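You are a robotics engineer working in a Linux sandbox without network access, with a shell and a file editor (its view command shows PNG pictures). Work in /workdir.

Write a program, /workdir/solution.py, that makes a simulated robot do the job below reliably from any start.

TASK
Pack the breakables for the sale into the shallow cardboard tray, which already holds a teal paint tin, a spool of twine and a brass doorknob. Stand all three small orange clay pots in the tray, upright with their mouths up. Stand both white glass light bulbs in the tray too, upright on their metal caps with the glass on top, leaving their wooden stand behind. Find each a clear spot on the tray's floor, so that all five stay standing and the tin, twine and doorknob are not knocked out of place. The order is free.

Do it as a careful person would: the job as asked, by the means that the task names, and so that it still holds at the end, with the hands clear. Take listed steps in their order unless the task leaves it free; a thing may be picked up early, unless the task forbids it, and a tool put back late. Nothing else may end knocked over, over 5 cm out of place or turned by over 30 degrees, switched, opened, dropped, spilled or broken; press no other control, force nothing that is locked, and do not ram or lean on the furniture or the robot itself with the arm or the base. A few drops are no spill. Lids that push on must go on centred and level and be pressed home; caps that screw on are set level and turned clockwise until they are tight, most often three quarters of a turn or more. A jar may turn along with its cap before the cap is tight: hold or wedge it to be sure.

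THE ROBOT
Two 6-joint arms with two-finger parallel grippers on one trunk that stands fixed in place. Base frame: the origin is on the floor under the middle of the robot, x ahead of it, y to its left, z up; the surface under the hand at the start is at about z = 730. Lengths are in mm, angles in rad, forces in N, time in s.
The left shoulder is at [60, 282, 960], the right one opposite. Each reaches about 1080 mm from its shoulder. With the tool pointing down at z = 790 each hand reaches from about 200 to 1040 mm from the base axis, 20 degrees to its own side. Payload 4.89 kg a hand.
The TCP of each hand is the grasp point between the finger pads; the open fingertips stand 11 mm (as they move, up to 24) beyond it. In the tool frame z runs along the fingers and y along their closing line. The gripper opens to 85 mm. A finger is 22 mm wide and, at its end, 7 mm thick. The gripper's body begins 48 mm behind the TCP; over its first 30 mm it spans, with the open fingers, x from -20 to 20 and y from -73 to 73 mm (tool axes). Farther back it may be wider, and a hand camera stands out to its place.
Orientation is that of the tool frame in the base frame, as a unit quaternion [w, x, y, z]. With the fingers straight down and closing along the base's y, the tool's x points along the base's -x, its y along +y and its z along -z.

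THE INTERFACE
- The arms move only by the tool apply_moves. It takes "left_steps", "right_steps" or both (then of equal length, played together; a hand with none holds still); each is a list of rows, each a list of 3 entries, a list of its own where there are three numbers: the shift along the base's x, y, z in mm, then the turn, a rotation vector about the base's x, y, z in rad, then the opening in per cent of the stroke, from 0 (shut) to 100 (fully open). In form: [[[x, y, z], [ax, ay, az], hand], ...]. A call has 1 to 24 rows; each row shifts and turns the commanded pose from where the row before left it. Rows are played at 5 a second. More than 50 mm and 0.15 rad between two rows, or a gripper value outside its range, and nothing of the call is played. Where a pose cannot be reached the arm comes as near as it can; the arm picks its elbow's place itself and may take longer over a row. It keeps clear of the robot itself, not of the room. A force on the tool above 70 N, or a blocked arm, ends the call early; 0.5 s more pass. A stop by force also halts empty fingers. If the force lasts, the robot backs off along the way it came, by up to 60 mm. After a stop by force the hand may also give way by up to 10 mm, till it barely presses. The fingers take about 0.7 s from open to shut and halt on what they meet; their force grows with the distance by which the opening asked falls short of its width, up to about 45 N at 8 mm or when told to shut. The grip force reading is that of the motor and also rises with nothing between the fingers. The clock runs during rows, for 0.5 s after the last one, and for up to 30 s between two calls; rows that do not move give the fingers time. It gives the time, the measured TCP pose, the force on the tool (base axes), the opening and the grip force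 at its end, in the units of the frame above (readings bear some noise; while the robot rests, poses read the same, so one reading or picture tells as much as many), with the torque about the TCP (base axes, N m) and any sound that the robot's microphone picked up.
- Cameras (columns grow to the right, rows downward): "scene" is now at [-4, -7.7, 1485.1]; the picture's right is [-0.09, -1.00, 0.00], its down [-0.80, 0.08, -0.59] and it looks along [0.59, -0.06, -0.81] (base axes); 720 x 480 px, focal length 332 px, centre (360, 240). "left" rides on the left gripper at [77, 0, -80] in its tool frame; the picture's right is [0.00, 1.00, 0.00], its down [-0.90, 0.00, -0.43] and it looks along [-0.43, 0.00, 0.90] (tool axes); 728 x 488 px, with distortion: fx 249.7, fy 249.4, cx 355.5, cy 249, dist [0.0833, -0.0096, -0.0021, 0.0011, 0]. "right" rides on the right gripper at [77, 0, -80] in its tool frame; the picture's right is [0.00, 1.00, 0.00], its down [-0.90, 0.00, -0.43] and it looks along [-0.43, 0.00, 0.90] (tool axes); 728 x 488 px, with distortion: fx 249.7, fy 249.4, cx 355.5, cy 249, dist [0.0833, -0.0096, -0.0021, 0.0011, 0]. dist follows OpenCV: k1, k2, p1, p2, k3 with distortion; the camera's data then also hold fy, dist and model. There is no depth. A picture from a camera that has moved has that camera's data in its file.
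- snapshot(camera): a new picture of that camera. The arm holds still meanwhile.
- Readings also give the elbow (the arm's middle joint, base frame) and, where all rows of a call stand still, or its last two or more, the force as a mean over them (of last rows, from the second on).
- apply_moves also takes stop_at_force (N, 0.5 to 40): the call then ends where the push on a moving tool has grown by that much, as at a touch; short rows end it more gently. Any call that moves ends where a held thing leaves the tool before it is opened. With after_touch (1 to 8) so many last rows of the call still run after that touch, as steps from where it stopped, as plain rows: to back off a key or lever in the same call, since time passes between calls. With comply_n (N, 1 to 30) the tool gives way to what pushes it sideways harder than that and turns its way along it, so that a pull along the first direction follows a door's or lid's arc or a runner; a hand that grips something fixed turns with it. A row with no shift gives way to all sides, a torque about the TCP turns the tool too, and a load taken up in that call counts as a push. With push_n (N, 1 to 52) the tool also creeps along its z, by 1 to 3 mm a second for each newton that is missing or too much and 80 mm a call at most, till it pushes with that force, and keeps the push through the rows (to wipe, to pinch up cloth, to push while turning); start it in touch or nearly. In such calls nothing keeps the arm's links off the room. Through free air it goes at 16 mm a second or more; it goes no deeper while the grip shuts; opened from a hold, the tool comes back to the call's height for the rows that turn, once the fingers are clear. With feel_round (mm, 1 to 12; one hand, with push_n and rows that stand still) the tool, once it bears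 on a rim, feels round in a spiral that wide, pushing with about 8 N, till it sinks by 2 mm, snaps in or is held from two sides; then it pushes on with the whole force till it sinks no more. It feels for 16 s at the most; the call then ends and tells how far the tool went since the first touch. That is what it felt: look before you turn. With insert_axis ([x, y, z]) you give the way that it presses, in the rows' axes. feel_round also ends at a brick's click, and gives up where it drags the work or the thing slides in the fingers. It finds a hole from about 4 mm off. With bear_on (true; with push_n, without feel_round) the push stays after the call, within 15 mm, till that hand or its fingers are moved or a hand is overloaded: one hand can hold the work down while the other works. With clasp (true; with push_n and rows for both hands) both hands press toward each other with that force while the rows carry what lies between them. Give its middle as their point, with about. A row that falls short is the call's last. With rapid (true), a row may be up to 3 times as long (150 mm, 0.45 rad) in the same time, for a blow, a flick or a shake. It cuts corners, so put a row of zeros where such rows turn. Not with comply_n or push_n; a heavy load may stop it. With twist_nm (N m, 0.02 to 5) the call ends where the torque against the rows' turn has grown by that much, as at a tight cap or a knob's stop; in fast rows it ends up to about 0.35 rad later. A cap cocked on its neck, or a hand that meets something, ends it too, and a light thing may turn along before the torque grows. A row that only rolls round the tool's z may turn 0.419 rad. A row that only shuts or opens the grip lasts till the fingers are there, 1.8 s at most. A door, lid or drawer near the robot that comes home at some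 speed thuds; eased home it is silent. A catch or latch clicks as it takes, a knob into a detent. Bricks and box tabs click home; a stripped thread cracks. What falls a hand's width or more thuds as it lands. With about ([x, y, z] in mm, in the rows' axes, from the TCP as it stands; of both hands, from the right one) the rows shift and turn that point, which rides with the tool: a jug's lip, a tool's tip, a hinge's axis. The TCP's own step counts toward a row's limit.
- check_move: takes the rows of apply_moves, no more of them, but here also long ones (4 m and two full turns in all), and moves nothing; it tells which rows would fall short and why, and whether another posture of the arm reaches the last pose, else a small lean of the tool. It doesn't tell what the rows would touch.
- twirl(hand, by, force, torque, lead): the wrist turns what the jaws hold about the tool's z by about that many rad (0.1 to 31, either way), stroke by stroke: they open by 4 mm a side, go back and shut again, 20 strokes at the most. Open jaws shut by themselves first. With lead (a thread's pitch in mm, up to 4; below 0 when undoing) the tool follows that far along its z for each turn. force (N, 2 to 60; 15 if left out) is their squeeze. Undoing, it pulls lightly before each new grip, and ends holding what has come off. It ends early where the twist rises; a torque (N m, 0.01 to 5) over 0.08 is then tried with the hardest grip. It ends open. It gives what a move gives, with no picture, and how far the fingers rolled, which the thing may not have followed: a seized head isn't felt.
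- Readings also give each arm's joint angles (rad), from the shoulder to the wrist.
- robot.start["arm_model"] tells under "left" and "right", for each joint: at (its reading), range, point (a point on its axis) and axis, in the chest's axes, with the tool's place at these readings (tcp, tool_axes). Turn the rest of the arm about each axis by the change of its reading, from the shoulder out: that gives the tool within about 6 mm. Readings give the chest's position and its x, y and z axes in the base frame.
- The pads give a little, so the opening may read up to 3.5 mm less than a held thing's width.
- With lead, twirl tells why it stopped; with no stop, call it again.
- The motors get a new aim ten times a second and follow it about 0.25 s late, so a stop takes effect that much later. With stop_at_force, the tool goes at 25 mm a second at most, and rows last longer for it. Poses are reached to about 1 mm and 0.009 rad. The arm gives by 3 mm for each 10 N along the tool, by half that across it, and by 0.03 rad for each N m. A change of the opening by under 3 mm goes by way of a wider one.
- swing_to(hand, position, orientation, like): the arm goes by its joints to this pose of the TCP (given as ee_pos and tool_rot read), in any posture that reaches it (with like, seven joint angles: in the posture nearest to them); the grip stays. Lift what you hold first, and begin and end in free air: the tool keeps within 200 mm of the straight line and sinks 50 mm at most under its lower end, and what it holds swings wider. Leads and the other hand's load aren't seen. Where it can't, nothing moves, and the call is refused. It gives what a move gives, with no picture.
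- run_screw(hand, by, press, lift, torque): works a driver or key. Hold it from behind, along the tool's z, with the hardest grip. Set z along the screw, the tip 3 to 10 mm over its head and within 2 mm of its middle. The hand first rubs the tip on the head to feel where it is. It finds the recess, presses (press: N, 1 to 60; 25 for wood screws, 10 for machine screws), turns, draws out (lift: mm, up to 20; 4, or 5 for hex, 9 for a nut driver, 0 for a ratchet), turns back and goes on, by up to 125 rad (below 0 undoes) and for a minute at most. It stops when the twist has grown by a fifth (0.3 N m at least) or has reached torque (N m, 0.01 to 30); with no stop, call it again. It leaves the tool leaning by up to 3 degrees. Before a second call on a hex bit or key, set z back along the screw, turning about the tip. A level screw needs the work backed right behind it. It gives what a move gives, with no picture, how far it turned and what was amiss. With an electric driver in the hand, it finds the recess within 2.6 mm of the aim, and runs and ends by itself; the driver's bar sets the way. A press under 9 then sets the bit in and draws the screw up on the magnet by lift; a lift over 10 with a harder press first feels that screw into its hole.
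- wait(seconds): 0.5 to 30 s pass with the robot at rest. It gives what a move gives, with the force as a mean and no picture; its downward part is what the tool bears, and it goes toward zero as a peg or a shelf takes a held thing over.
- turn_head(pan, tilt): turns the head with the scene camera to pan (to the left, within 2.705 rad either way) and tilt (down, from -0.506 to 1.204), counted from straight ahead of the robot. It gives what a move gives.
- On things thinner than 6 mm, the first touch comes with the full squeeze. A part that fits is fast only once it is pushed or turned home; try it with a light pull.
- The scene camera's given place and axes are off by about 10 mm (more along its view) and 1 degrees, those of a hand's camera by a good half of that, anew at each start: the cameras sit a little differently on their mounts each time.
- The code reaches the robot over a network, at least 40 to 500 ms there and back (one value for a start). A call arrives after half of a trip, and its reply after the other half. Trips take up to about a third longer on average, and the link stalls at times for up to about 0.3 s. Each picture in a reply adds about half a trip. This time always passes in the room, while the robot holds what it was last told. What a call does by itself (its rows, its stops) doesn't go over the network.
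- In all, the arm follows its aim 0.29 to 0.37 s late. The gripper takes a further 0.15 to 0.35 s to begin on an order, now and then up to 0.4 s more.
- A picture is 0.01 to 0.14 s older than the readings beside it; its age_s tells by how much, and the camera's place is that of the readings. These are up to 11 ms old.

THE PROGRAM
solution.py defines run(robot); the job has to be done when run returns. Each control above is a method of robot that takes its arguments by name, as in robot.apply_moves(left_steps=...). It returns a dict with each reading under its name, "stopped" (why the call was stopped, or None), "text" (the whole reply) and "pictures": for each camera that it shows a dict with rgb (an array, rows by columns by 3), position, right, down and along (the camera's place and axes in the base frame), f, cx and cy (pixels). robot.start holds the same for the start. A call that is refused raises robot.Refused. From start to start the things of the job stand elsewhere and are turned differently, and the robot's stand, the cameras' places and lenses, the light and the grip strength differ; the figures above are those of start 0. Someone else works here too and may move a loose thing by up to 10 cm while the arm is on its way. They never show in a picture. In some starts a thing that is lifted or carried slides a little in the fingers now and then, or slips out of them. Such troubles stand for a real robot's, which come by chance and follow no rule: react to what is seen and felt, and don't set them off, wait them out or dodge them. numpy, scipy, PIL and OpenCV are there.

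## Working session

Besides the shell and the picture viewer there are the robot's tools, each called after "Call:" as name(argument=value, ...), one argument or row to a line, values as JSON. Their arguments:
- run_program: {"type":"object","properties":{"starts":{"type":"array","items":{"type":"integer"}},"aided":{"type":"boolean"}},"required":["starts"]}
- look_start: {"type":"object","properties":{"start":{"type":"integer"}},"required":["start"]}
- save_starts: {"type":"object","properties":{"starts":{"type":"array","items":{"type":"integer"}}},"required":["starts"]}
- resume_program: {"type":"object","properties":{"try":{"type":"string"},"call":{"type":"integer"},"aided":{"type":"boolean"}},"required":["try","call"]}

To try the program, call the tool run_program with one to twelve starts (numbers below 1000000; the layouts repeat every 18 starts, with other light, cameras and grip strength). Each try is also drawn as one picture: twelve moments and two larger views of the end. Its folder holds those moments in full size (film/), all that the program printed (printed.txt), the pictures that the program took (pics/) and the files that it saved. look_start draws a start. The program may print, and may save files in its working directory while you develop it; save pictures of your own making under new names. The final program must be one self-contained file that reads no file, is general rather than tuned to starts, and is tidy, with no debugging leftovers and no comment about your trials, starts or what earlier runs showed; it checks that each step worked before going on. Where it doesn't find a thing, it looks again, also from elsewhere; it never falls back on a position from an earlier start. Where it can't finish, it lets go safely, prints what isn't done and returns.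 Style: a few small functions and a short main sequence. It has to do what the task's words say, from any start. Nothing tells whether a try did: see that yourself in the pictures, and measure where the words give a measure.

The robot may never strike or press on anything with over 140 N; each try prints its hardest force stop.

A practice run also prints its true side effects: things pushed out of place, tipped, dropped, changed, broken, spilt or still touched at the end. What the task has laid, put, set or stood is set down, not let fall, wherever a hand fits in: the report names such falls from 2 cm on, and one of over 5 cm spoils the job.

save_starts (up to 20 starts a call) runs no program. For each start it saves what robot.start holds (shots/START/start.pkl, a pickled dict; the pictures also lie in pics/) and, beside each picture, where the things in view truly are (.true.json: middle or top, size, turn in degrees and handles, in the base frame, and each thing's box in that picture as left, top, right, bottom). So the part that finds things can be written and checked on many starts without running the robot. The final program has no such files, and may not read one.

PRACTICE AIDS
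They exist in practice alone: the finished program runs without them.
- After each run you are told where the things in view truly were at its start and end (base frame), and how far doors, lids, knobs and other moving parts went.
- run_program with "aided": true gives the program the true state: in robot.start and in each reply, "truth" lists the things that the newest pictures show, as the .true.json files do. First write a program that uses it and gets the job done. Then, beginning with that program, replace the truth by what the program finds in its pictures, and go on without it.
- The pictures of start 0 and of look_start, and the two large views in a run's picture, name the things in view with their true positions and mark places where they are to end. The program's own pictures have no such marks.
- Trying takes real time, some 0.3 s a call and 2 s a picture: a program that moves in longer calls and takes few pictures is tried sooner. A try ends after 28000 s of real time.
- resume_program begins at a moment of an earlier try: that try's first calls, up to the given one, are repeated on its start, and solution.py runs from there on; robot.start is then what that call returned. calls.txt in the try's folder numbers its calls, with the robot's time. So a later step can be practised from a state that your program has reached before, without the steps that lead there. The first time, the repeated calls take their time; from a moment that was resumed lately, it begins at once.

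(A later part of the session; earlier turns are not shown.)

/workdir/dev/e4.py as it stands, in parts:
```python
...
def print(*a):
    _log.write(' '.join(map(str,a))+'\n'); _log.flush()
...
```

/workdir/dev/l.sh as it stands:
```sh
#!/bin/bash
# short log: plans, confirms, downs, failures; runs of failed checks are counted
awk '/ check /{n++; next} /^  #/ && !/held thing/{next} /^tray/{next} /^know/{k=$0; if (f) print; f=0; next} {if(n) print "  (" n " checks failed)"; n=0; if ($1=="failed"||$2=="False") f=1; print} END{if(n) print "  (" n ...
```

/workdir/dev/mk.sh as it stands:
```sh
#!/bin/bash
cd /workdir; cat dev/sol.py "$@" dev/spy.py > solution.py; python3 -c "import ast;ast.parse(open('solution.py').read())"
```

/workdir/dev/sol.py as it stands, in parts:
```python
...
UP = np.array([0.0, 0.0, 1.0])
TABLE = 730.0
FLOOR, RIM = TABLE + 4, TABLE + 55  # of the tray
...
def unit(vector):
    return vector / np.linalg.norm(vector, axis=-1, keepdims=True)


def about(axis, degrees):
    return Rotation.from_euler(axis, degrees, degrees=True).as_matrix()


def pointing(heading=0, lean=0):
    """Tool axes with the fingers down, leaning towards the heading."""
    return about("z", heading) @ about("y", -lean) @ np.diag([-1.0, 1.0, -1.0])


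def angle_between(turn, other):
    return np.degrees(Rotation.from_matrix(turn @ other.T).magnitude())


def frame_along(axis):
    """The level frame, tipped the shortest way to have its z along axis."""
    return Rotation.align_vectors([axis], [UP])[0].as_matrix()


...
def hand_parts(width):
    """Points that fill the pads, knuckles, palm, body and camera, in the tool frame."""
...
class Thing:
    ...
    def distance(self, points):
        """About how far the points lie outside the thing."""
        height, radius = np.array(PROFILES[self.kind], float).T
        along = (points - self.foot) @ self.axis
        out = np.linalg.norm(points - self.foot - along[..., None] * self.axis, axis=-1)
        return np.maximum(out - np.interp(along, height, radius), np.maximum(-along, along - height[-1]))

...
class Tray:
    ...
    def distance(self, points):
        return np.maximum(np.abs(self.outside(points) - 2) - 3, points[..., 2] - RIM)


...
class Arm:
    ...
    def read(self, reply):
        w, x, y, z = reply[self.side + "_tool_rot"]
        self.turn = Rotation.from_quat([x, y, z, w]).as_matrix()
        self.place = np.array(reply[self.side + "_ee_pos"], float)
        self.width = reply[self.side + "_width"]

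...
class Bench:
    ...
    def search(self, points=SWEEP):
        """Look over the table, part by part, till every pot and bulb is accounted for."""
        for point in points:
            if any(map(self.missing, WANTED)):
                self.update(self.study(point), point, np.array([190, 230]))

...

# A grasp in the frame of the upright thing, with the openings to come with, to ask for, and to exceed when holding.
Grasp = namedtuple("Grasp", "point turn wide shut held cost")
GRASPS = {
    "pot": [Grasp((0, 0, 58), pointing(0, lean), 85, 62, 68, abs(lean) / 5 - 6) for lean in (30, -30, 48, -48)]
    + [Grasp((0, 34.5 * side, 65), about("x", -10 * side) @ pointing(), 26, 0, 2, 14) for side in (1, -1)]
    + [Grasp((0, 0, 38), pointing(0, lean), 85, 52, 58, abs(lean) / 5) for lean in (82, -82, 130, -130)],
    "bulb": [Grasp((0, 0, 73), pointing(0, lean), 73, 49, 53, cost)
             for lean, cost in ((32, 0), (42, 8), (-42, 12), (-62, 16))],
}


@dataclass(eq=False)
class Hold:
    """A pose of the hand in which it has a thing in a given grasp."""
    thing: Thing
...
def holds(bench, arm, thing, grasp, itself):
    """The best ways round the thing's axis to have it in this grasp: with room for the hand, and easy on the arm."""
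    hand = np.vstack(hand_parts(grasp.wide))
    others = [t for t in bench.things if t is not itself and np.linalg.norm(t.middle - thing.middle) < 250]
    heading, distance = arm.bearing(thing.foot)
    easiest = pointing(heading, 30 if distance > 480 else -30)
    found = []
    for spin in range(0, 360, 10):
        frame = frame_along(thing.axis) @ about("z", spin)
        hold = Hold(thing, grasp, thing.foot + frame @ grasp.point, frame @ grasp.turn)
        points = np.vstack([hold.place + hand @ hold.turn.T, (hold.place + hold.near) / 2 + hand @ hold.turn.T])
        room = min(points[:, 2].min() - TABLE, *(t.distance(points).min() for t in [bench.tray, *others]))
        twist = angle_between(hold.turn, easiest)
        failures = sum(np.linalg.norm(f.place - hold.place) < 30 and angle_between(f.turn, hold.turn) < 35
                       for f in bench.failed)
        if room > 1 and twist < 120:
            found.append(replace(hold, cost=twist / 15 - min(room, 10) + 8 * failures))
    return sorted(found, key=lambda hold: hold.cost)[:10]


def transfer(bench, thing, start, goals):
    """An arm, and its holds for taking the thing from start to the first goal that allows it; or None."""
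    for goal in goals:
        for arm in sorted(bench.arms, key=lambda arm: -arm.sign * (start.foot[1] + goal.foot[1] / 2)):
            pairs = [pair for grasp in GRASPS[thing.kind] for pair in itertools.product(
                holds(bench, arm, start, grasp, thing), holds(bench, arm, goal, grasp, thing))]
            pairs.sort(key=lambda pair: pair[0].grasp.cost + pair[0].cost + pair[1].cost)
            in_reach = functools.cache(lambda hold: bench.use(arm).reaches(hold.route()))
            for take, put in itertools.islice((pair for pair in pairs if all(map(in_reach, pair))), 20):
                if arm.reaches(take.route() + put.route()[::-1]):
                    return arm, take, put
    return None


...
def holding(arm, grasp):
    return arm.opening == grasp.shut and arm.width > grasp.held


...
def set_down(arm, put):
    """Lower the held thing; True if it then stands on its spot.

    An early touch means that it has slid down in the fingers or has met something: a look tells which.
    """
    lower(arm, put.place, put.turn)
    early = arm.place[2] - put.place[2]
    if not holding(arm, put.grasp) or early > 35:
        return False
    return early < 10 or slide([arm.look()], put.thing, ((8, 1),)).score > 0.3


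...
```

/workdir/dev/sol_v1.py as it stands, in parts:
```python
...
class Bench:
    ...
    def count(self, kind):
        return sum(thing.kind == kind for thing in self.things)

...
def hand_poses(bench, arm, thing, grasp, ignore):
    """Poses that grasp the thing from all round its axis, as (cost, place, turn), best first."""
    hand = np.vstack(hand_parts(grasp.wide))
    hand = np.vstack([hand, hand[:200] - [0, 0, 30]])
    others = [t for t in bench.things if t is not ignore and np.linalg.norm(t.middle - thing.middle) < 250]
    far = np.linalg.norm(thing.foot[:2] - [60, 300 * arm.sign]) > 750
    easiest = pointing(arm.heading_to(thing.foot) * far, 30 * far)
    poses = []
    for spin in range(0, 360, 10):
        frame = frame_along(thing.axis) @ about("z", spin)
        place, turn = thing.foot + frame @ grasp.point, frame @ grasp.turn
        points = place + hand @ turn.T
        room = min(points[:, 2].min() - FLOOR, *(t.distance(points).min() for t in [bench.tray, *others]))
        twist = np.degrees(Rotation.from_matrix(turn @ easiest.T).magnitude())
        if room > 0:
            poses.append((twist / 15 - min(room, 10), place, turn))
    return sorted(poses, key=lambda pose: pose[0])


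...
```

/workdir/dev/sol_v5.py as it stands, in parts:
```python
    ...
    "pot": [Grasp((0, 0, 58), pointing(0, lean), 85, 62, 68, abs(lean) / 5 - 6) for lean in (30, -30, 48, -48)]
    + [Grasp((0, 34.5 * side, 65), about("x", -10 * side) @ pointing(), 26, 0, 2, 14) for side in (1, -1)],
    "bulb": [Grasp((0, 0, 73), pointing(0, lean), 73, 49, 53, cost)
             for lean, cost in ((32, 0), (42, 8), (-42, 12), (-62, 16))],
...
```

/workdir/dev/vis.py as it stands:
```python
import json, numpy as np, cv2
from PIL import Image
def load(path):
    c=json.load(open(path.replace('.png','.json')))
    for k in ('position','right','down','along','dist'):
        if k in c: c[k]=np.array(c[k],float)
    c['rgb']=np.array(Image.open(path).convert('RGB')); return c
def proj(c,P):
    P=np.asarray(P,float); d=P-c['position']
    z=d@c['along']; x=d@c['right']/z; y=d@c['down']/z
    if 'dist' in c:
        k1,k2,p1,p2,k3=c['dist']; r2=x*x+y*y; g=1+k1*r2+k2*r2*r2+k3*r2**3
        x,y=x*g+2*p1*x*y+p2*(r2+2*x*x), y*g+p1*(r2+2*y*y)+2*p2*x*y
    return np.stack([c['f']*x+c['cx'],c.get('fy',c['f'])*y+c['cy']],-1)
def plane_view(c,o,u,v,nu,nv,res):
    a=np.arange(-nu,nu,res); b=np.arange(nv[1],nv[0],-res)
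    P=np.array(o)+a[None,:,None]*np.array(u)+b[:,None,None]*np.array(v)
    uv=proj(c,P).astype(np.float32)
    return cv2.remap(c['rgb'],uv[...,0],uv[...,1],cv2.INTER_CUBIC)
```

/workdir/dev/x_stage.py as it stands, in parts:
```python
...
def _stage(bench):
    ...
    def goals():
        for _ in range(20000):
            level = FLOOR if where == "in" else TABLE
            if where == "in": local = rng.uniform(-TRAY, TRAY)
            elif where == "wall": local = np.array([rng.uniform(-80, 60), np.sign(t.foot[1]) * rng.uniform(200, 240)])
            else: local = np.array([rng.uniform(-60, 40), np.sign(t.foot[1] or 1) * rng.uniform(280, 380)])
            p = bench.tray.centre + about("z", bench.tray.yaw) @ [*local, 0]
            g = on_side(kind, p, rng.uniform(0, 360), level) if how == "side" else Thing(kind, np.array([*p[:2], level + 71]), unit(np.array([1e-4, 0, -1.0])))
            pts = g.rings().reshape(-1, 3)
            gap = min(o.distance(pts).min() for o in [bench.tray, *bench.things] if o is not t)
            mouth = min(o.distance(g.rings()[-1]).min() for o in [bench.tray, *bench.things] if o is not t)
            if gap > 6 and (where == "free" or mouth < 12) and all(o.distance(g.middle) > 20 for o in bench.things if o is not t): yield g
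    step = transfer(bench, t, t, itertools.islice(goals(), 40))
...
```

View /workdir/v.png

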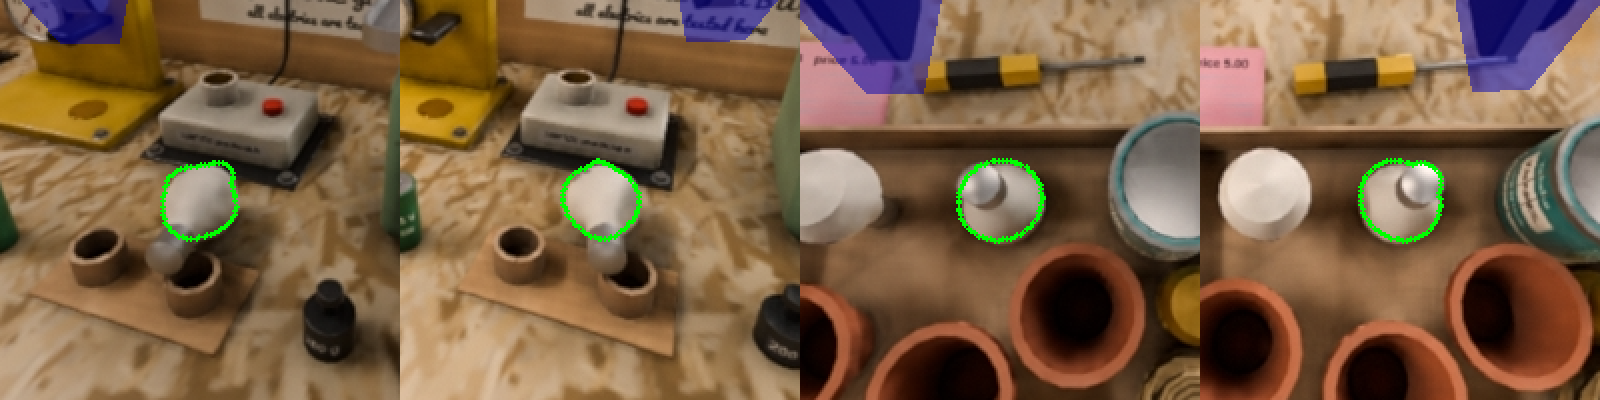

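```bash
cd /workdir && python - <<'E'
s=open('dev/sol.py').read()
def sub(a,b):
    global s
    assert s.count(a)==1,(s.count(a),a)
    s=s.replace(a,b)
sub('''26, 0, 2, 14) for side in (1, -1)]
    + [Grasp((0, 0, 38), pointing(0, lean), 85, 52, 58, abs(lean) / 5) for lean in (82, -82, 130, -130)],
''','''26, 0, 2, 14) for side in (1, -1)],
''')
sub('''(-42, 12), (-62, 16))],
}
''','''(-42, 12), (-62, 16))],
}
CROSS_GRASPS = {  # only for what has fallen over
    "pot": [Grasp((0, 0, 38), pointing(0, lean), 85, 52, 58, abs(lean) / 5) for lean in (82, -82, 130, -130)],
    "bulb": [Grasp((0, 0, 73), pointing(0, lean), 73, 49, 53, abs(lean) / 4) for lean in (62, 77, -77, 100, -100)],
}
''')
sub('''or None."""
    for goal in goals:
''','''or None."""
    grasps = GRASPS[thing.kind] + ([] if start.upright else CROSS_GRASPS[thing.kind])
    for goal in goals:
''')
sub("pairs = [pair for grasp in GRASPS[thing.kind] for pair","pairs = [pair for grasp in grasps for pair")
sub("if not holding(arm, put.grasp) or early > 35:","if not holding(arm, put.grasp) or not -15 < early < 35:")
sub('''"""Lower the held thing; True if it then stands on its spot.''','''"""Lower the held thing; True if it then rests on its spot.''')
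open('dev/sol.py','w').write(s)
E
grep -h "^down True" runs/*/log.txt | python3 -c "
import sys,re,numpy as np
z=np.array([float(re.search(r'\[(.*)\]',l)[1].split()[2]) for l in sys.stdin]); print(len(z), np.sort(z)[:12], np.sort(z)[-12:])"
sed -i 's/gap > 6 and/gap > 9 and/; s/mouth < 12/mouth < 18/' dev/x_stage.py
cat > dev/x_cases.py <<'E'

CASES = [(4,"bulb","in","side")]
E
dev/mk.sh dev/x_cases.py dev/x_stage.py
```

```text
243 [-20.1   -4.7   -2.5   -2.32  -2.1   -2.1   -1.9   -1.9   -1.6   -1.6
  -1.5   -1.4 ] [ 5.13  6.61  7.03  7.03  7.03  7.61 10.93 11.53 14.3  15.9  15.9  16.8 ]
```

Call:
run_program(
  starts=[7001,7005,7008,7010,7011],
  aided=true,
)

```text
start 7001: the program crashed; ended at 243 s after 148 calls; force stops 0; side effects: none; picture: runs/049_start7001/film.png
truly, at the start (base frame, mm): clay pot middle [535.0, -263.0, 765.0], turned -85.0 degrees; cob tray top [525.0, 0.0, 734.0], turned -90.0 degrees; clay pot middle [399.0, 355.0, 765.0], turned 180.0 degrees; clay pot middle [688.0, 553.0, 765.0], turned 16.0 degrees; light bulb middle [950.0, 120.0, 788.0], turned -90.0 degrees; light bulb middle [950.0, 40.0, 788.0], turned -90.0 degrees; enamel tin middle [593.0, -125.0, 783.0], turned 180.0 degrees; twine spool middle [450.0, -135.0, 764.0], turned 180.0 degrees; brass doorknob middle [517.0, -140.0, 764.0], turned 180.0 degrees; left screw middle [770.0, 435.0, 806.0], slid to 0.0 (shut 0.0, open 24.0); right screw middle [770.0, 325.0, 806.0], slid to 0.0 (shut 0.0, open 24.0); cob tray middle [525.0, 0.0, 757.0], turned -90.0 degrees; screw block middle [770.0, 380.0, 760.0], turned -90.0 degrees; chair leg middle [675.0, -340.0, 750.0], turned -90.0 degrees; long screwdriver middle [709.0, -11.0, 742.0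], turned -85.0 degrees; chair rail middle [760.0, -341.0, 742.0], turned 176.0 degrees
truly, at the end (base frame, mm): clay pot middle [519.0, -59.0, 769.0], turned -75.0 degrees; cob tray top [525.0, 0.0, 734.0], turned -90.0 degrees; clay pot middle [490.0, 122.0, 769.0], turned 120.0 degrees; clay pot middle [467.0, 31.0, 769.0], turned 26.0 degrees; light bulb middle [586.0, 110.0, 784.0], turned -81.0 degrees; light bulb middle [950.0, 40.0, 788.0], turned -90.0 degrees; enamel tin middle [593.0, -125.0, 783.0], turned 180.0 degrees; twine spool middle [450.0, -135.0, 764.0], turned 180.0 degrees; brass doorknob middle [517.0, -140.0, 764.0], turned 180.0 degrees; chair leg middle [675.0, -340.0, 750.0], turned -90.0 degrees; left screw middle [770.0, 435.0, 806.0], slid to 0.0 (shut 0.0, open 24.0); earth strap middle [720.0, -550.0, 737.0], turned -95.0 degrees; sold stamp middle [690.0, 670.0, 769.0], turned -100.0 degrees; right screw middle [770.0, 325.0, 806.0], slid to 0.0 (shut 0.0, open 24.0); screw block middle [770.0, 380.0, 760.0], turned -90.0 degrees; chair rail middle [760.0, -341.0, 742.0], turned 176.0 degrees
truly, parts that move: left screw slides from 0 (shut) to 24 (open) mm: 0 at the start, 0 to 0 on the way, 0 at the end; right screw slides from 0 (shut) to 24 (open) mm: 0 at the start, 0 to 0 on the way, 0 at the end; spring scale pan slides from 0 (shut) to 24 (open) mm: 0.1 at the start, 0.1 to 0.1 on the way, 0.1 at the end; cash box lock turns from 0 (shut) to 90 (open) degrees: 0 at the start, 0 to 0 on the way, 0 at the end; cell tester probe slides from 0 (shut) to 22 (open) mm: -0 at the start, -0 to -0 on the way, -0 at the end; bulb tester test key slides from 0 (shut) to 4 (open) mm: -0 at the start, -0 to -0 on the way, -0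 at the end
STAGE (4, 'bulb', 'in', 'side')
Traceback (most recent call last):
  File "solution.py", line 886, in run
    _run(Spy(robot))
    ~~~~^^^^^^^^^^^^
  File "solution.py", line 782, in run
    bench.inspect()
    ~~~~~~~~~~~~~^^
  File "solution.py", line 854, in g
    r = f(*a, **k); after(r, *a, **k); return r
  File "solution.py", line 839, in _inspect
    _survey_done[1] = 1; _stage(bench); _inspect0(bench)
                         ~~~~~~^^^^^^^
  File "solution.py", line 834, in _stage
    pack(bench, *step); bench.placed = placed
    ~~~~^^^^^^^^^^^^^^
TypeError: Value after * must be an iterable, not NoneType

start 7005: the program ran to its end; ended at 484 s after 316 calls; force stops 0; side effects: light bulb tipped; picture: runs/049_start7005/film.png
truly, at the start (base frame, mm): clay pot middle [387.0, -499.0, 765.0], turned 53.0 degrees; cob tray top [475.0, -50.0, 734.0], turned -90.0 degrees; clay pot middle [364.0, 257.0, 765.0], turned -9.0 degrees; clay pot middle [394.0, 494.0, 765.0], turned -122.0 degrees; light bulb middle [900.0, 70.0, 788.0], turned -90.0 degrees; light bulb middle [900.0, -10.0, 788.0], turned -90.0 degrees; enamel tin middle [543.0, -175.0, 783.0], turned 180.0 degrees; twine spool middle [400.0, -185.0, 764.0], turned 180.0 degrees; brass doorknob middle [467.0, -190.0, 764.0], turned 180.0 degrees; right screw middle [720.0, 275.0, 806.0], slid to 0.0 (shut 0.0, open 24.0); left screw middle [720.0, 385.0, 806.0], slid to 0.0 (shut 0.0, open 24.0); screw block middle [720.0, 330.0, 760.0], turned -90.0 degrees; torch battery middle [894.0, 300.0, 760.0], turned -84.0 degrees; torch battery middle [896.0, 235.0, 760.0], turned -115.0 degrees; dead battery box middle [760.0, 540.0, 767.0], turned -90.0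 degrees; sale ticket middle [650.0, 120.0, 731.0], turned -92.0 degrees
truly, at the end (base frame, mm): clay pot middle [463.0, -109.0, 769.0], turned 136.0 degrees; cob tray top [475.0, -50.0, 734.0], turned -90.0 degrees; clay pot middle [443.0, 69.0, 769.0], turned -48.0 degrees; clay pot middle [410.0, -25.0, 769.0], turned 169.0 degrees; light bulb middle [543.0, 48.0, 784.0], turned -84.0 degrees; light bulb middle [517.0, -61.0, 758.0], turned -95.0 degrees; enamel tin middle [543.0, -175.0, 783.0], turned 180.0 degrees; twine spool middle [400.0, -185.0, 764.0], turned 180.0 degrees; brass doorknob middle [467.0, -190.0, 764.0], turned 180.0 degrees; chair leg middle [625.0, -390.0, 750.0], turned -90.0 degrees; left screw middle [720.0, 385.0, 806.0], slid to 0.0 (shut 0.0, open 24.0); sold stamp middle [640.0, 620.0, 769.0], turned -100.0 degrees; cash box key middle [674.0, 710.0, 838.0], turned 180.0 degrees; cash box lock middle [674.0, 710.0, 820.0], turned to 0.0 degrees (shut 0.0, open 90.0); earth strap middle [670.0, -600.0, 737.0], turned -95.0 degrees; chair rail middle [710.0, -391.0, 742.0], turned 176.0 degrees
truly, parts that move: right screw slides from 0 (shut) to 24 (open) mm: 0 at the start, 0 to 0 on the way, 0 at the end; left screw slides from 0 (shut) to 24 (open) mm: 0 at the start, 0 to 0 on the way, 0 at the end; spring scale pan slides from 0 (shut) to 24 (open) mm: 0.1 at the start, 0.1 to 0.1 on the way, 0.1 at the end; cash box lock turns from 0 (shut) to 90 (open) degrees: 0 at the start, 0 to 0 on the way, 0 at the end; cell tester probe slides from 0 (shut) to 22 (open) mm: -0 at the start, -0 to -0 on the way, -0 at the end; bulb tester test key slides from 0 (shut) to 4 (open) mm: -0 at the start, -0 to -0 on the way, -0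 at the end
STAGE (4, 'bulb', 'in', 'side')
Done: 3 of 3 pots seen standing in the tray.
Not done: 1 of 2 bulbs seen standing in the tray.
cpu 108

start 7008: the program ran to its end; ended at 314 s after 178 calls; force stops 0; side effects: none; picture: runs/049_start7008/film.png
truly, at the start (base frame, mm): clay pot middle [580.0, -553.0, 765.0], turned -42.0 degrees; cob tray top [525.0, -100.0, 734.0], turned -90.0 degrees; clay pot middle [508.0, 155.0, 765.0], turned 36.0 degrees; clay pot middle [658.0, 472.0, 765.0], turned 173.0 degrees; light bulb middle [950.0, 20.0, 788.0], turned -90.0 degrees; light bulb middle [950.0, -60.0, 788.0], turned -90.0 degrees; enamel tin middle [593.0, -225.0, 783.0], turned 180.0 degrees; twine spool middle [450.0, -235.0, 764.0], turned 180.0 degrees; brass doorknob middle [517.0, -240.0, 764.0], turned 180.0 degrees; cob tray middle [525.0, -100.0, 757.0], turned -90.0 degrees; right screw middle [770.0, 225.0, 806.0], slid to 0.0 (shut 0.0, open 24.0); left screw middle [770.0, 335.0, 806.0], slid to 0.0 (shut 0.0, open 24.0); long screwdriver middle [709.0, -111.0, 742.0], turned -85.0 degrees; screw block middle [770.0, 280.0, 760.0], turned -90.0 degrees; chair leg middle [675.0, -440.0, 750.0], turned -90.0 degrees; sale ticket middle [700.0, 70.0, 731.0], turned -92.0 degrees
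truly, at the end (base frame, mm): clay pot middle [514.0, -158.0, 769.0], turned -2.0 degrees; cob tray top [525.0, -100.0, 734.0], turned -90.0 degrees; clay pot middle [493.0, 20.0, 769.0], turned 6.0 degrees; clay pot middle [464.0, -74.0, 769.0], turned 113.0 degrees; light bulb middle [588.0, 5.0, 784.0], turned -90.0 degrees; light bulb middle [590.0, -83.0, 784.0], turned 18.0 degrees; enamel tin middle [593.0, -225.0, 783.0], turned 180.0 degrees; twine spool middle [450.0, -235.0, 764.0], turned 180.0 degrees; brass doorknob middle [517.0, -240.0, 764.0], turned 180.0 degrees; chair leg middle [675.0, -440.0, 750.0], turned -90.0 degrees; sold stamp middle [690.0, 570.0, 769.0], turned -100.0 degrees; chair rail middle [760.0, -441.0, 742.0], turned 176.0 degrees; earth strap middle [720.0, -650.0, 737.0], turned -95.0 degrees; dead battery box middle [810.0, 490.0, 767.0], turned -90.0 degrees; cash box handle middle [746.0, 750.0, 822.0], turned to -0.0 degrees (shut 0.0, open 90.0); screw block middle [770.0, 280.0, 760.0], turned -90.0 degrees
truly, parts that move: right screw slides from 0 (shut) to 24 (open) mm: 0 at the start, 0 to 0 on the way, 0 at the end; left screw slides from 0 (shut) to 24 (open) mm: 0 at the start, 0 to 0 on the way, 0 at the end; cash box lock turns from 0 (shut) to 90 (open) degrees: 0 at the start, 0 to 0 on the way, 0 at the end; cash box handle turns from 0 (shut) to 90 (open) degrees: -0 at the start, -0 to -0 on the way, -0 at the end; cell tester probe slides from 0 (shut) to 22 (open) mm: -0 at the start, -0 to -0 on the way, -0 at the end; bulb tester test key slides from 0 (shut) to 4 (open) mm: -0 at the start, -0 to -0 on the way, -0 at the end; spring scale pan slides from 0 (shut) to 24 (open) mm: 0.1 at the start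, 0.1 to 0.1 on the way, 0.1 at the end
STAGE (4, 'bulb', 'in', 'side')
Done: 3 of 3 pots seen standing in the tray.
Done: 2 of 2 bulbs seen standing in the tray.
cpu 18

start 7010: the program ran to its end; ended at 365 s after 198 calls; force stops 0; side effects: none; picture: runs/049_start7010/film.png
truly, at the start (base frame, mm): clay pot middle [527.0, -375.0, 765.0], turned 78.0 degrees; cob tray top [475.0, 0.0, 734.0], turned -90.0 degrees; clay pot middle [407.0, 389.0, 765.0], turned 27.0 degrees; clay pot middle [480.0, 522.0, 765.0], turned -24.0 degrees; light bulb middle [900.0, 120.0, 788.0], turned -90.0 degrees; light bulb middle [900.0, 40.0, 788.0], turned -90.0 degrees; enamel tin middle [543.0, -125.0, 783.0], turned 180.0 degrees; twine spool middle [400.0, -135.0, 764.0], turned 180.0 degrees; brass doorknob middle [467.0, -140.0, 764.0], turned 180.0 degrees; right screw middle [720.0, 325.0, 806.0], slid to 0.0 (shut 0.0, open 24.0); left screw middle [720.0, 435.0, 806.0], slid to 0.0 (shut 0.0, open 24.0); chair leg middle [625.0, -340.0, 750.0], turned -90.0 degrees; long screwdriver middle [659.0, -11.0, 742.0], turned -85.0 degrees; screw block middle [720.0, 380.0, 760.0], turned -90.0 degrees; chair rail middle [710.0, -341.0, 742.0], turned 176.0 degrees; cob tray middle [475.0, 0.0, 757.0], turned -90.0 degrees
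truly, at the end (base frame, mm): clay pot middle [465.0, -62.0, 769.0], turned 168.0 degrees; cob tray top [475.0, 0.0, 734.0], turned -90.0 degrees; clay pot middle [438.0, 122.0, 769.0], turned -34.0 degrees; clay pot middle [415.0, 27.0, 769.0], turned -85.0 degrees; light bulb middle [538.0, 104.0, 784.0], turned -80.0 degrees; light bulb middle [532.0, 14.0, 784.0], turned 157.0 degrees; enamel tin middle [543.0, -125.0, 783.0], turned 180.0 degrees; twine spool middle [400.0, -135.0, 764.0], turned 180.0 degrees; brass doorknob middle [467.0, -140.0, 764.0], turned 180.0 degrees; left screw middle [720.0, 435.0, 806.0], slid to 0.0 (shut 0.0, open 24.0); chair leg middle [625.0, -340.0, 750.0], turned -90.0 degrees; earth strap middle [670.0, -550.0, 737.0], turned -95.0 degrees; right screw middle [720.0, 325.0, 806.0], slid to 0.0 (shut 0.0, open 24.0); sold stamp middle [640.0, 670.0, 769.0], turned -100.0 degrees; screw block middle [720.0, 380.0, 760.0], turned -90.0 degrees; chair rail middle [710.0, -341.0, 742.0], turned 176.0 degrees
truly, parts that move: right screw slides from 0 (shut) to 24 (open) mm: 0 at the start, 0 to 0 on the way, 0 at the end; left screw slides from 0 (shut) to 24 (open) mm: 0 at the start, 0 to 0 on the way, 0 at the end; cash box lock turns from 0 (shut) to 90 (open) degrees: 0 at the start, 0 to 0 on the way, 0 at the end; cell tester probe slides from 0 (shut) to 22 (open) mm: -0 at the start, -0 to -0 on the way, -0 at the end; bulb tester test key slides from 0 (shut) to 4 (open) mm: -0 at the start, -0 to -0 on the way, -0 at the end; spring scale pan slides from 0 (shut) to 24 (open) mm: 0.1 at the start, 0.1 to 0.1 on the way, 0.1 at the end
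STAGE (4, 'bulb', 'in', 'side')
Done: 3 of 3 pots seen standing in the tray.
Done: 2 of 2 bulbs seen standing in the tray.
cpu 29

start 7011: the program ran to its end; ended at 433 s after 254 calls; force stops 0; side effects: none; picture: runs/049_start7011/film.png
truly, at the start (base frame, mm): clay pot middle [525.0, -343.0, 765.0], turned -48.0 degrees; cob tray top [475.0, -50.0, 734.0], turned -90.0 degrees; clay pot middle [391.0, 291.0, 765.0], turned 147.0 degrees; clay pot middle [534.0, 373.0, 765.0], turned -49.0 degrees; light bulb middle [900.0, 70.0, 788.0], turned -90.0 degrees; light bulb middle [900.0, -10.0, 788.0], turned -90.0 degrees; enamel tin middle [543.0, -175.0, 783.0], turned 180.0 degrees; twine spool middle [400.0, -185.0, 764.0], turned 180.0 degrees; brass doorknob middle [467.0, -190.0, 764.0], turned 180.0 degrees; left screw middle [720.0, 385.0, 806.0], slid to 0.0 (shut 0.0, open 24.0); right screw middle [720.0, 275.0, 806.0], slid to 0.0 (shut 0.0, open 24.0); screw block middle [720.0, 330.0, 760.0], turned -90.0 degrees; dead battery box middle [760.0, 540.0, 767.0], turned -90.0 degrees; sold stamp middle [640.0, 620.0, 769.0], turned -100.0 degrees; chair leg middle [625.0, -390.0, 750.0], turned -90.0 degrees; cob tray middle [475.0, -50.0, 757.0], turned -90.0 degrees
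truly, at the end (base frame, mm): clay pot middle [464.0, -112.0, 769.0], turned 42.0 degrees; cob tray top [475.0, -50.0, 734.0], turned -90.0 degrees; clay pot middle [436.0, 71.0, 769.0], turned 107.0 degrees; clay pot middle [414.0, -25.0, 769.0], turned -89.0 degrees; light bulb middle [538.0, 57.0, 784.0], turned -80.0 degrees; light bulb middle [532.0, -34.0, 784.0], turned -119.0 degrees; enamel tin middle [543.0, -175.0, 783.0], turned 180.0 degrees; twine spool middle [400.0, -185.0, 764.0], turned 180.0 degrees; brass doorknob middle [467.0, -190.0, 764.0], turned 180.0 degrees; chair leg middle [625.0, -390.0, 750.0], turned -90.0 degrees; left screw middle [720.0, 385.0, 806.0], slid to 0.0 (shut 0.0, open 24.0); sold stamp middle [640.0, 620.0, 769.0], turned -100.0 degrees; cash box key middle [674.0, 710.0, 838.0], turned 180.0 degrees; earth strap middle [670.0, -600.0, 737.0], turned -95.0 degrees; cash box lock middle [674.0, 710.0, 820.0], turned to 0.0 degrees (shut 0.0, open 90.0); chair rail middle [710.0, -391.0, 742.0], turned 176.0 degrees
truly, parts that move: left screw slides from 0 (shut) to 24 (open) mm: 0 at the start, 0 to 0 on the way, 0 at the end; right screw slides from 0 (shut) to 24 (open) mm: 0 at the start, 0 to 0 on the way, 0 at the end; spring scale pan slides from 0 (shut) to 24 (open) mm: 0.1 at the start, 0.1 to 0.1 on the way, 0.1 at the end; cell tester probe slides from 0 (shut) to 22 (open) mm: -0 at the start, -0 to -0 on the way, -0 at the end; bulb tester test key slides from 0 (shut) to 4 (open) mm: -0 at the start, -0 to -0 on the way, -0 at the end; cash box lock turns from 0 (shut) to 90 (open) degrees: 0 at the start, 0 to 0 on the way, 0 at the end
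STAGE (4, 'bulb', 'in', 'side')
Done: 3 of 3 pots seen standing in the tray.
Done: 2 of 2 bulbs seen standing in the tray.
cpu 31
```

```bash
cd /workdir && for s in 7005 7010 7011; do echo "== $s"; dev/l.sh runs/049_start$s 170 | awk '/STAGE goal/{on=1} on' | grep -v ^know | cut -c1-170 | head -30; done; awk '/STAGE over/{on=1} on' runs/049_start7005/log.txt | grep -v ' check ' | sed "s/(' pot', \[[^]]*\], [0-9]*),\? \?//g; s/F \[[^]]*\]//; s/STOP stopped in row \([0-9]*\)[^|]*/STOP /" | grep -v snap | cut -c1-150 | awk '/^plan/{on=1} on' | head -20
```

```text
== 7005
STAGE goal bulb 0.00 [468 -59 747] tilt 77 [0.97 0.01 0.22]
confirm 0.82 [ 0 -0.5 0 ]
down True [ 0.1 -0.55 1.48] 59.0
STAGE over
tumbled at [535 -58 808] bulb 0.98 [468 -56 747] tilt 77 [ 0.97 -0.06 0.22]
bare (array([ 470.99, -471.96, 730 ]), np.float64(145.60219778561037))
 (4 checks failed)
bare (array([496.99, 322.04, 730 ]), np.float64(164.30459518832697))
no plan bulb 0.98 [468 -56 747] tilt 77 [ 0.97 -0.06 0.22]
== 7010
STAGE goal bulb 0.00 [472 38 747] tilt 77 [ 0.94 -0.27 0.22]
confirm 0.86 [0 0 0]
down True [ 1.25 1.47 -1.32] 58.9
STAGE over
tumbled at [536 16 808] bulb 0.97 [473 41 747] tilt 77 [ 0.94 -0.26 0.22]
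plan left bulb (0, 0, 73) gc 8 [541 22 763] zyx [-2 33 18] c2.0 -> [534 13 807] zyx [-120 -42 0] c3.5 bulb 0.00 [534 13 734]
confirm 1.00 [1.5 0 0 ]
down True [-0.47 1.22 2.7 ] 58.8
== 7011
STAGE goal bulb 0.00 [468 -59 747] tilt 77 [0.97 0.1 0.22]
confirm 0.63 [-2 -2 0]
down True [ 2.31 -0.65 2.28] 59.0
STAGE over
tumbled at [536 -48 808] bulb 0.99 [470 -53 747] tilt 77 [0.97 0.07 0.22]
bare (array([ 469.99, -480.02, 730 ]), np.float64(146.32839779072276))
 (10 checks failed)
plan right bulb (0, 0, 73) gc 15.5 [540 -48 763] zyx [ 7 15 6] c-0.8 -> [ 470 -480 803] zyx [-50 -62 0] c-3.5 bulb 0.00 [ 470 -480 730]
confirm 0.98 [1 0.5 0 ]
down True [ 0.81 -0.88 1.4 ] 58.4
 (3 checks failed)
plan right bulb (0, 0, 73) gc 0 [ 470 -485 803] zyx [-30 -32 -0] c-5.8 -> [534 -37 807] zyx [ 40 -32 0] c-9.7 bulb 0.00 [534 -37 734]
confirm 0.50 [-13.5 4.5 0 ]
failed pick [ 435.5 -466.7 866.5] 72.6
tumbled at [ 518 -501 808] bulb 0.96 [ 448 -487 743] tilt 77 [ 0.96 -0.19 0.22]
plan right bulb (0, 0, 73) gc 0 [ 518 -501 759] zyx [-10 45 2] c-9.0 -> [533 -37 807] zyx [ 40 -32 0] c-9.7 bulb 0.00 [533 -37 734]
confirm 0.97 [1.5 0.5 0 ]
down True [0.68 0.17 3.5 ] 59.3
```

```bash
cd /workdir && grep ^know runs/049_start7005/log.txt | tail -1; grep ^know runs/048_start7001/log.txt | tail -1; cat > dev/t_room.py <<'E'
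from rv import *
import re
def state(d):
    L=open(d+'/log.txt').read().split('\n')
    k=[l for l in L if l.startswith('know')][-1].split('|')[1]
    t=[l for l in L if l.startswith('tray')][-1]
    things=[]
    for part in k.split(';'):
        v=[np.array(x.split(),float) for x in re.findall(r'\[(.*?)\]',part)]
        things.append(Thing(part.split()[0],v[0],unit(v[1]) if len(v)>1 else UP))
    return Tray(np.array(re.search(r'\[(.*?)\]',t)[1].split(),float),float(t.split()[-2]),1),things
for d in ('runs/049_start7005','runs/048_start7001'):
    tray,things=state('/workdir/'+d); b=[t for t in things if not t.upright][0]
    for g in GRASPS['bulb']+CROSS_GRASPS['bulb']:
        hand=np.vstack(hand_parts(g.wide)); out=[]
        for spin in range(0,360,2):
            fr=frame_along(b.axis)@about('z',spin); h=Hold(b,g,b.foot+fr@g.point,fr@g.turn)
            pts=np.vstack([h.place+hand@h.turn.T,(h.place+h.near)/2+hand@h.turn.T])
            ds={getattr(t,'kind','tray'):t.distance(pts).min() for t in sorted([tray,*things],key=lambda t:-t.distance(pts).min()) if t is not b}; ds['table']=pts[:,2].min()-TABLE
            out.append((min(ds.values()),spin,min(ds,key=ds.get),angle_between(h.turn,pointing(-40,30)),angle_between(h.turn,pointing(35,30))))
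        r=max(out); print(d[-4:],'lean %.0f'%np.degrees(np.arctan2(g.turn[0,2],-g.turn[2,2])),'room %.1f spin %d %s twistL %.0f twistR %.0f'%r)
E
python dev/t_room.py
```

```text
know [475. -50.] | tin 0.77 [ 542. -175.  734.]; knob 0.56 [ 465. -190.  734.]; twine 0.52 [ 402. -187.  734.]; pot 0.82 [ 462. -108.  734.]; pot 0.77 [409. -25. 734.]; pot 0.77 [441.  70. 734.]; bulb 1.00 [542.  49. 734.]; bulb 0.98 [468. -56. 747.] tilt 77 [ 0.97 -0.06  0.22]
know [526.   0.] | tin 0.75 [ 594. -125.  734.]; knob 0.71 [ 517. -141.  734.]; twine 0.52 [ 451. -136.  734.]; pot 0.89 [469.  25. 734.]; pot 0.89 [519. -60. 734.]; pot 0.74 [488. 121. 734.]; bulb 1.00 [586. 112. 734.]; bulb 0.98 [521.  39. 747.] tilt 77 [ 0.97 -0.1   0.22]
7005 lean 32 room -1.6 spin 358 tin twistL 83 twistR 83
7005 lean 42 room 0.2 spin 352 tray twistL 72 twistR 77
7005 lean -42 room 0.2 spin 172 tray twistL 145 twistR 140
7005 lean -62 room 1.0 spin 172 tin twistL 144 twistR 141
7005 lean 62 room 1.0 spin 352 tin twistL 56 twistR 61
7005 lean 77 room 1.0 spin 352 tin twistL 46 twistR 50
7005 lean -77 room 1.0 spin 172 tin twistL 145 twistR 143
7005 lean 100 room -6.7 spin 0 pot twistL 38 twistR 38
7005 lean -100 room -0.9 spin 170 pot twistL 146 twistR 147
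7001 lean 32 room -1.1 spin 0 tray twistL 84 twistR 82
7001 lean 42 room -0.5 spin 10 bulb twistL 80 twistR 71
7001 lean -42 room -0.5 spin 190 bulb twistL 142 twistR 144
7001 lean -62 room 0.6 spin 196 table twistL 145 twistR 142
7001 lean 62 room 0.6 spin 16 table twistL 67 twistR 55
7001 lean 77 room 1.3 spin 18 table twistL 58 twistR 47
7001 lean -77 room 1.3 spin 198 table twistL 149 twistR 141
7001 lean 100 room -10.9 spin 4 bulb twistL 39 twistR 40
7001 lean -100 room -9.6 spin 192 pot twistL 154 twistR 140
```

```bash
cd /workdir && python - <<'E'
s=open('dev/sol.py').read()
def sub(a,b):
    global s
    assert s.count(a)==1,(s.count(a),a)
    s=s.replace(a,b)
sub('''# A grasp in the frame of the upright thing, with the openings to come with, to ask for, and to exceed when holding.
Grasp = namedtuple("Grasp", "point turn wide shut held cost")
''','''# A grasp in the frame of the upright thing, with the openings to come with, to ask for, and to exceed when holding,
# and the least room that the hand needs from the profiles, which are a little oversize.
Grasp = namedtuple("Grasp", "point turn wide shut held cost room", defaults=[1])
''')
sub("85, 52, 58, abs(lean) / 5) for lean in (82, -82, 130, -130)]","85, 52, 58, abs(lean) / 5, -1.5) for lean in (82, -82, 130, -130)]")
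sub("73, 49, 53, abs(lean) / 4) for lean in (62, 77, -77, 100, -100)]","73, 49, 53, abs(lean) / 4, -1.5) for lean in (62, 77, -77, 95, -95)]")
sub("room = min(points[:, 2].min() - TABLE,","room = min(points[:, 2].min() - FLOOR,")
sub("if room > 1 and twist < 120:","if room > grasp.room and twist < 120 and failures < 2:")
open('dev/sol.py','w').write(s)
E
awk 'length>120' dev/sol.py
sed -i 's/gap > 9 and/gap > 7 and/' dev/x_stage.py
dev/mk.sh dev/x_cases.py dev/x_stage.py
```

```text
(no output)
```

Call:
run_program(
  starts=[7001,7005,7012],
  aided=true,
)

```text
start 7001: the program crashed; ended at 250 s after 159 calls; force stops 0; side effects: none; picture: runs/050_start7001/film.png
truly, at the start (base frame, mm): clay pot middle [535.0, -263.0, 765.0], turned -85.0 degrees; cob tray top [525.0, 0.0, 734.0], turned -90.0 degrees; clay pot middle [399.0, 355.0, 765.0], turned 180.0 degrees; clay pot middle [688.0, 553.0, 765.0], turned 16.0 degrees; light bulb middle [950.0, 120.0, 788.0], turned -90.0 degrees; light bulb middle [950.0, 40.0, 788.0], turned -90.0 degrees; enamel tin middle [593.0, -125.0, 783.0], turned 180.0 degrees; twine spool middle [450.0, -135.0, 764.0], turned 180.0 degrees; brass doorknob middle [517.0, -140.0, 764.0], turned 180.0 degrees; left screw middle [770.0, 435.0, 806.0], slid to 0.0 (shut 0.0, open 24.0); right screw middle [770.0, 325.0, 806.0], slid to 0.0 (shut 0.0, open 24.0); cob tray middle [525.0, 0.0, 757.0], turned -90.0 degrees; screw block middle [770.0, 380.0, 760.0], turned -90.0 degrees; chair leg middle [675.0, -340.0, 750.0], turned -90.0 degrees; long screwdriver middle [709.0, -11.0, 742.0], turned -85.0 degrees; chair rail middle [760.0, -341.0, 742.0], turned 176.0 degrees
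truly, at the end (base frame, mm): clay pot middle [518.0, -60.0, 769.0], turned -75.0 degrees; cob tray top [525.0, 0.0, 734.0], turned -90.0 degrees; clay pot middle [490.0, 121.0, 769.0], turned 120.0 degrees; clay pot middle [469.0, 26.0, 769.0], turned -54.0 degrees; light bulb middle [585.0, 110.0, 784.0], turned -80.0 degrees; light bulb middle [950.0, 40.0, 788.0], turned -90.0 degrees; enamel tin middle [593.0, -125.0, 783.0], turned 180.0 degrees; twine spool middle [450.0, -135.0, 764.0], turned 180.0 degrees; brass doorknob middle [517.0, -140.0, 764.0], turned 180.0 degrees; chair leg middle [675.0, -340.0, 750.0], turned -90.0 degrees; left screw middle [770.0, 435.0, 806.0], slid to 0.0 (shut 0.0, open 24.0); earth strap middle [720.0, -550.0, 737.0], turned -95.0 degrees; sold stamp middle [690.0, 670.0, 769.0], turned -100.0 degrees; right screw middle [770.0, 325.0, 806.0], slid to 0.0 (shut 0.0, open 24.0); screw block middle [770.0, 380.0, 760.0], turned -90.0 degrees; chair rail middle [760.0, -341.0, 742.0], turned 176.0 degrees
truly, parts that move: left screw slides from 0 (shut) to 24 (open) mm: 0 at the start, 0 to 0 on the way, 0 at the end; right screw slides from 0 (shut) to 24 (open) mm: 0 at the start, 0 to 0 on the way, 0 at the end; spring scale pan slides from 0 (shut) to 24 (open) mm: 0.1 at the start, 0.1 to 0.1 on the way, 0.1 at the end; cash box lock turns from 0 (shut) to 90 (open) degrees: 0 at the start, 0 to 0 on the way, 0 at the end; cell tester probe slides from 0 (shut) to 22 (open) mm: -0 at the start, -0 to -0 on the way, -0 at the end; bulb tester test key slides from 0 (shut) to 4 (open) mm: -0 at the start, -0 to -0 on the way, -0 at the end
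STAGE (4, 'bulb', 'in', 'side')
Traceback (most recent call last):
  File "solution.py", line 887, in run
    _run(Spy(robot))
    ~~~~^^^^^^^^^^^^
  File "solution.py", line 783, in run
    bench.inspect()
    ~~~~~~~~~~~~~^^
  File "solution.py", line 855, in g
    r = f(*a, **k); after(r, *a, **k); return r
  File "solution.py", line 840, in _inspect
    _survey_done[1] = 1; _stage(bench); _inspect0(bench)
                         ~~~~~~^^^^^^^
  File "solution.py", line 835, in _stage
    pack(bench, *step); bench.placed = placed
    ~~~~^^^^^^^^^^^^^^
TypeError: Value after * must be an iterable, not NoneType

start 7005: the program ran to its end; ended at 479 s after 288 calls; force stops 0; side effects: none; picture: runs/050_start7005/film.png
truly, at the start (base frame, mm): clay pot middle [387.0, -499.0, 765.0], turned 53.0 degrees; cob tray top [475.0, -50.0, 734.0], turned -90.0 degrees; clay pot middle [364.0, 257.0, 765.0], turned -9.0 degrees; clay pot middle [394.0, 494.0, 765.0], turned -122.0 degrees; light bulb middle [900.0, 70.0, 788.0], turned -90.0 degrees; light bulb middle [900.0, -10.0, 788.0], turned -90.0 degrees; enamel tin middle [543.0, -175.0, 783.0], turned 180.0 degrees; twine spool middle [400.0, -185.0, 764.0], turned 180.0 degrees; brass doorknob middle [467.0, -190.0, 764.0], turned 180.0 degrees; right screw middle [720.0, 275.0, 806.0], slid to 0.0 (shut 0.0, open 24.0); left screw middle [720.0, 385.0, 806.0], slid to 0.0 (shut 0.0, open 24.0); screw block middle [720.0, 330.0, 760.0], turned -90.0 degrees; torch battery middle [894.0, 300.0, 760.0], turned -84.0 degrees; torch battery middle [896.0, 235.0, 760.0], turned -115.0 degrees; dead battery box middle [760.0, 540.0, 767.0], turned -90.0 degrees; sale ticket middle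 [650.0, 120.0, 731.0], turned -92.0 degrees
truly, at the end (base frame, mm): clay pot middle [463.0, -109.0, 769.0], turned 163.0 degrees; cob tray top [475.0, -50.0, 734.0], turned -90.0 degrees; clay pot middle [443.0, 77.0, 769.0], turned -45.0 degrees; clay pot middle [417.0, -22.0, 769.0], turned -119.0 degrees; light bulb middle [541.0, 49.0, 784.0], turned -82.0 degrees; light bulb middle [532.0, -42.0, 784.0], turned 65.0 degrees; enamel tin middle [543.0, -175.0, 783.0], turned 180.0 degrees; twine spool middle [400.0, -185.0, 764.0], turned 180.0 degrees; brass doorknob middle [467.0, -190.0, 764.0], turned 180.0 degrees; chair leg middle [625.0, -390.0, 750.0], turned -90.0 degrees; left screw middle [720.0, 385.0, 806.0], slid to 0.0 (shut 0.0, open 24.0); sold stamp middle [640.0, 620.0, 769.0], turned -100.0 degrees; cash box key middle [674.0, 710.0, 838.0], turned 180.0 degrees; earth strap middle [670.0, -600.0, 737.0], turned -95.0 degrees; cash box lock middle [674.0, 710.0, 820.0], turned to 0.0 degrees (shut 0.0, open 90.0); chair rail middle [710.0, -391.0, 742.0], turned 176.0 degrees
truly, parts that move: right screw slides from 0 (shut) to 24 (open) mm: 0 at the start, 0 to 0 on the way, 0 at the end; left screw slides from 0 (shut) to 24 (open) mm: 0 at the start, 0 to 0 on the way, 0 at the end; spring scale pan slides from 0 (shut) to 24 (open) mm: 0.1 at the start, 0.1 to 0.1 on the way, 0.1 at the end; cash box lock turns from 0 (shut) to 90 (open) degrees: 0 at the start, 0 to 0 on the way, 0 at the end; cell tester probe slides from 0 (shut) to 22 (open) mm: -0 at the start, -0 to -0 on the way, -0 at the end; bulb tester test key slides from 0 (shut) to 4 (open) mm: -0 at the start, -0 to -0 on the way, -0 at the end
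STAGE (4, 'bulb', 'in', 'side')
Done: 3 of 3 pots seen standing in the tray.
Done: 2 of 2 bulbs seen standing in the tray.
cpu 42

start 7012: the program ran to its end; ended at 623 s after 356 calls; force stops 0; side effects: light bulb tipped; light bulb was dropped, not set down; light bulb was let fall 10 cm into its place; picture: runs/050_start7012/film.png
truly, at the start (base frame, mm): clay pot middle [412.0, -548.0, 765.0], turned -149.0 degrees; cob tray top [525.0, -100.0, 734.0], turned -90.0 degrees; clay pot middle [403.0, 348.0, 765.0], turned -173.0 degrees; clay pot middle [575.0, 150.0, 765.0], turned 98.0 degrees; light bulb middle [950.0, 20.0, 788.0], turned -90.0 degrees; light bulb middle [950.0, -60.0, 788.0], turned -90.0 degrees; enamel tin middle [593.0, -225.0, 783.0], turned 180.0 degrees; twine spool middle [450.0, -235.0, 764.0], turned -180.0 degrees; brass doorknob middle [517.0, -240.0, 764.0], turned -180.0 degrees; right screw middle [770.0, 225.0, 806.0], slid to 0.0 (shut 0.0, open 24.0); left screw middle [770.0, 335.0, 806.0], slid to 0.0 (shut 0.0, open 24.0); screw block middle [770.0, 280.0, 760.0], turned -90.0 degrees; cob tray middle [525.0, -100.0, 757.0], turned -90.0 degrees; chair leg middle [675.0, -440.0, 750.0], turned -90.0 degrees; chair rail middle [760.0, -441.0, 742.0], turned 176.0 degrees; long screwdriver middle [709.0, -111.0, 742.0], turned -85.0 degrees
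truly, at the end (base frame, mm): clay pot middle [514.0, -158.0, 769.0], turned -29.0 degrees; cob tray top [525.0, -100.0, 734.0], turned -90.0 degrees; clay pot middle [462.0, -74.0, 769.0], turned 170.0 degrees; clay pot middle [493.0, 22.0, 769.0], turned 56.0 degrees; light bulb middle [588.0, 2.0, 784.0], turned -95.0 degrees; light bulb middle [613.0, -83.0, 780.0], turned -57.0 degrees; enamel tin middle [593.0, -225.0, 783.0], turned -180.0 degrees; twine spool middle [450.0, -235.0, 764.0], turned 180.0 degrees; brass doorknob middle [517.0, -240.0, 764.0], turned 180.0 degrees; chair leg middle [675.0, -440.0, 750.0], turned -90.0 degrees; sold stamp middle [690.0, 570.0, 769.0], turned -100.0 degrees; cash box key middle [724.0, 660.0, 838.0], turned 180.0 degrees; cash box lock middle [724.0, 660.0, 820.0], turned to 0.0 degrees (shut 0.0, open 90.0); left screw middle [770.0, 335.0, 806.0], slid to 0.0 (shut 0.0, open 24.0); chair rail middle [760.0, -441.0, 742.0], turned 176.0 degrees; earth strap middle [720.0, -650.0, 737.0], turned -95.0 degrees
truly, parts that move: right screw slides from 0 (shut) to 24 (open) mm: 0 at the start, 0 to 0 on the way, 0 at the end; left screw slides from 0 (shut) to 24 (open) mm: 0 at the start, 0 to 0 on the way, 0 at the end; cash box lock turns from 0 (shut) to 90 (open) degrees: 0 at the start, 0 to 0 on the way, 0 at the end; spring scale pan slides from 0 (shut) to 24 (open) mm: 0.1 at the start, 0.1 to 0.1 on the way, 0.1 at the end; cell tester probe slides from 0 (shut) to 22 (open) mm: -0 at the start, -0 to -0 on the way, -0 at the end; bulb tester test key slides from 0 (shut) to 4 (open) mm: -0 at the start, -0 to -0 on the way, -0 at the end
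STAGE (4, 'bulb', 'in', 'side')
Done: 3 of 3 pots seen standing in the tray.
Not done: 1 of 2 bulbs seen standing in the tray.
cpu 104
```

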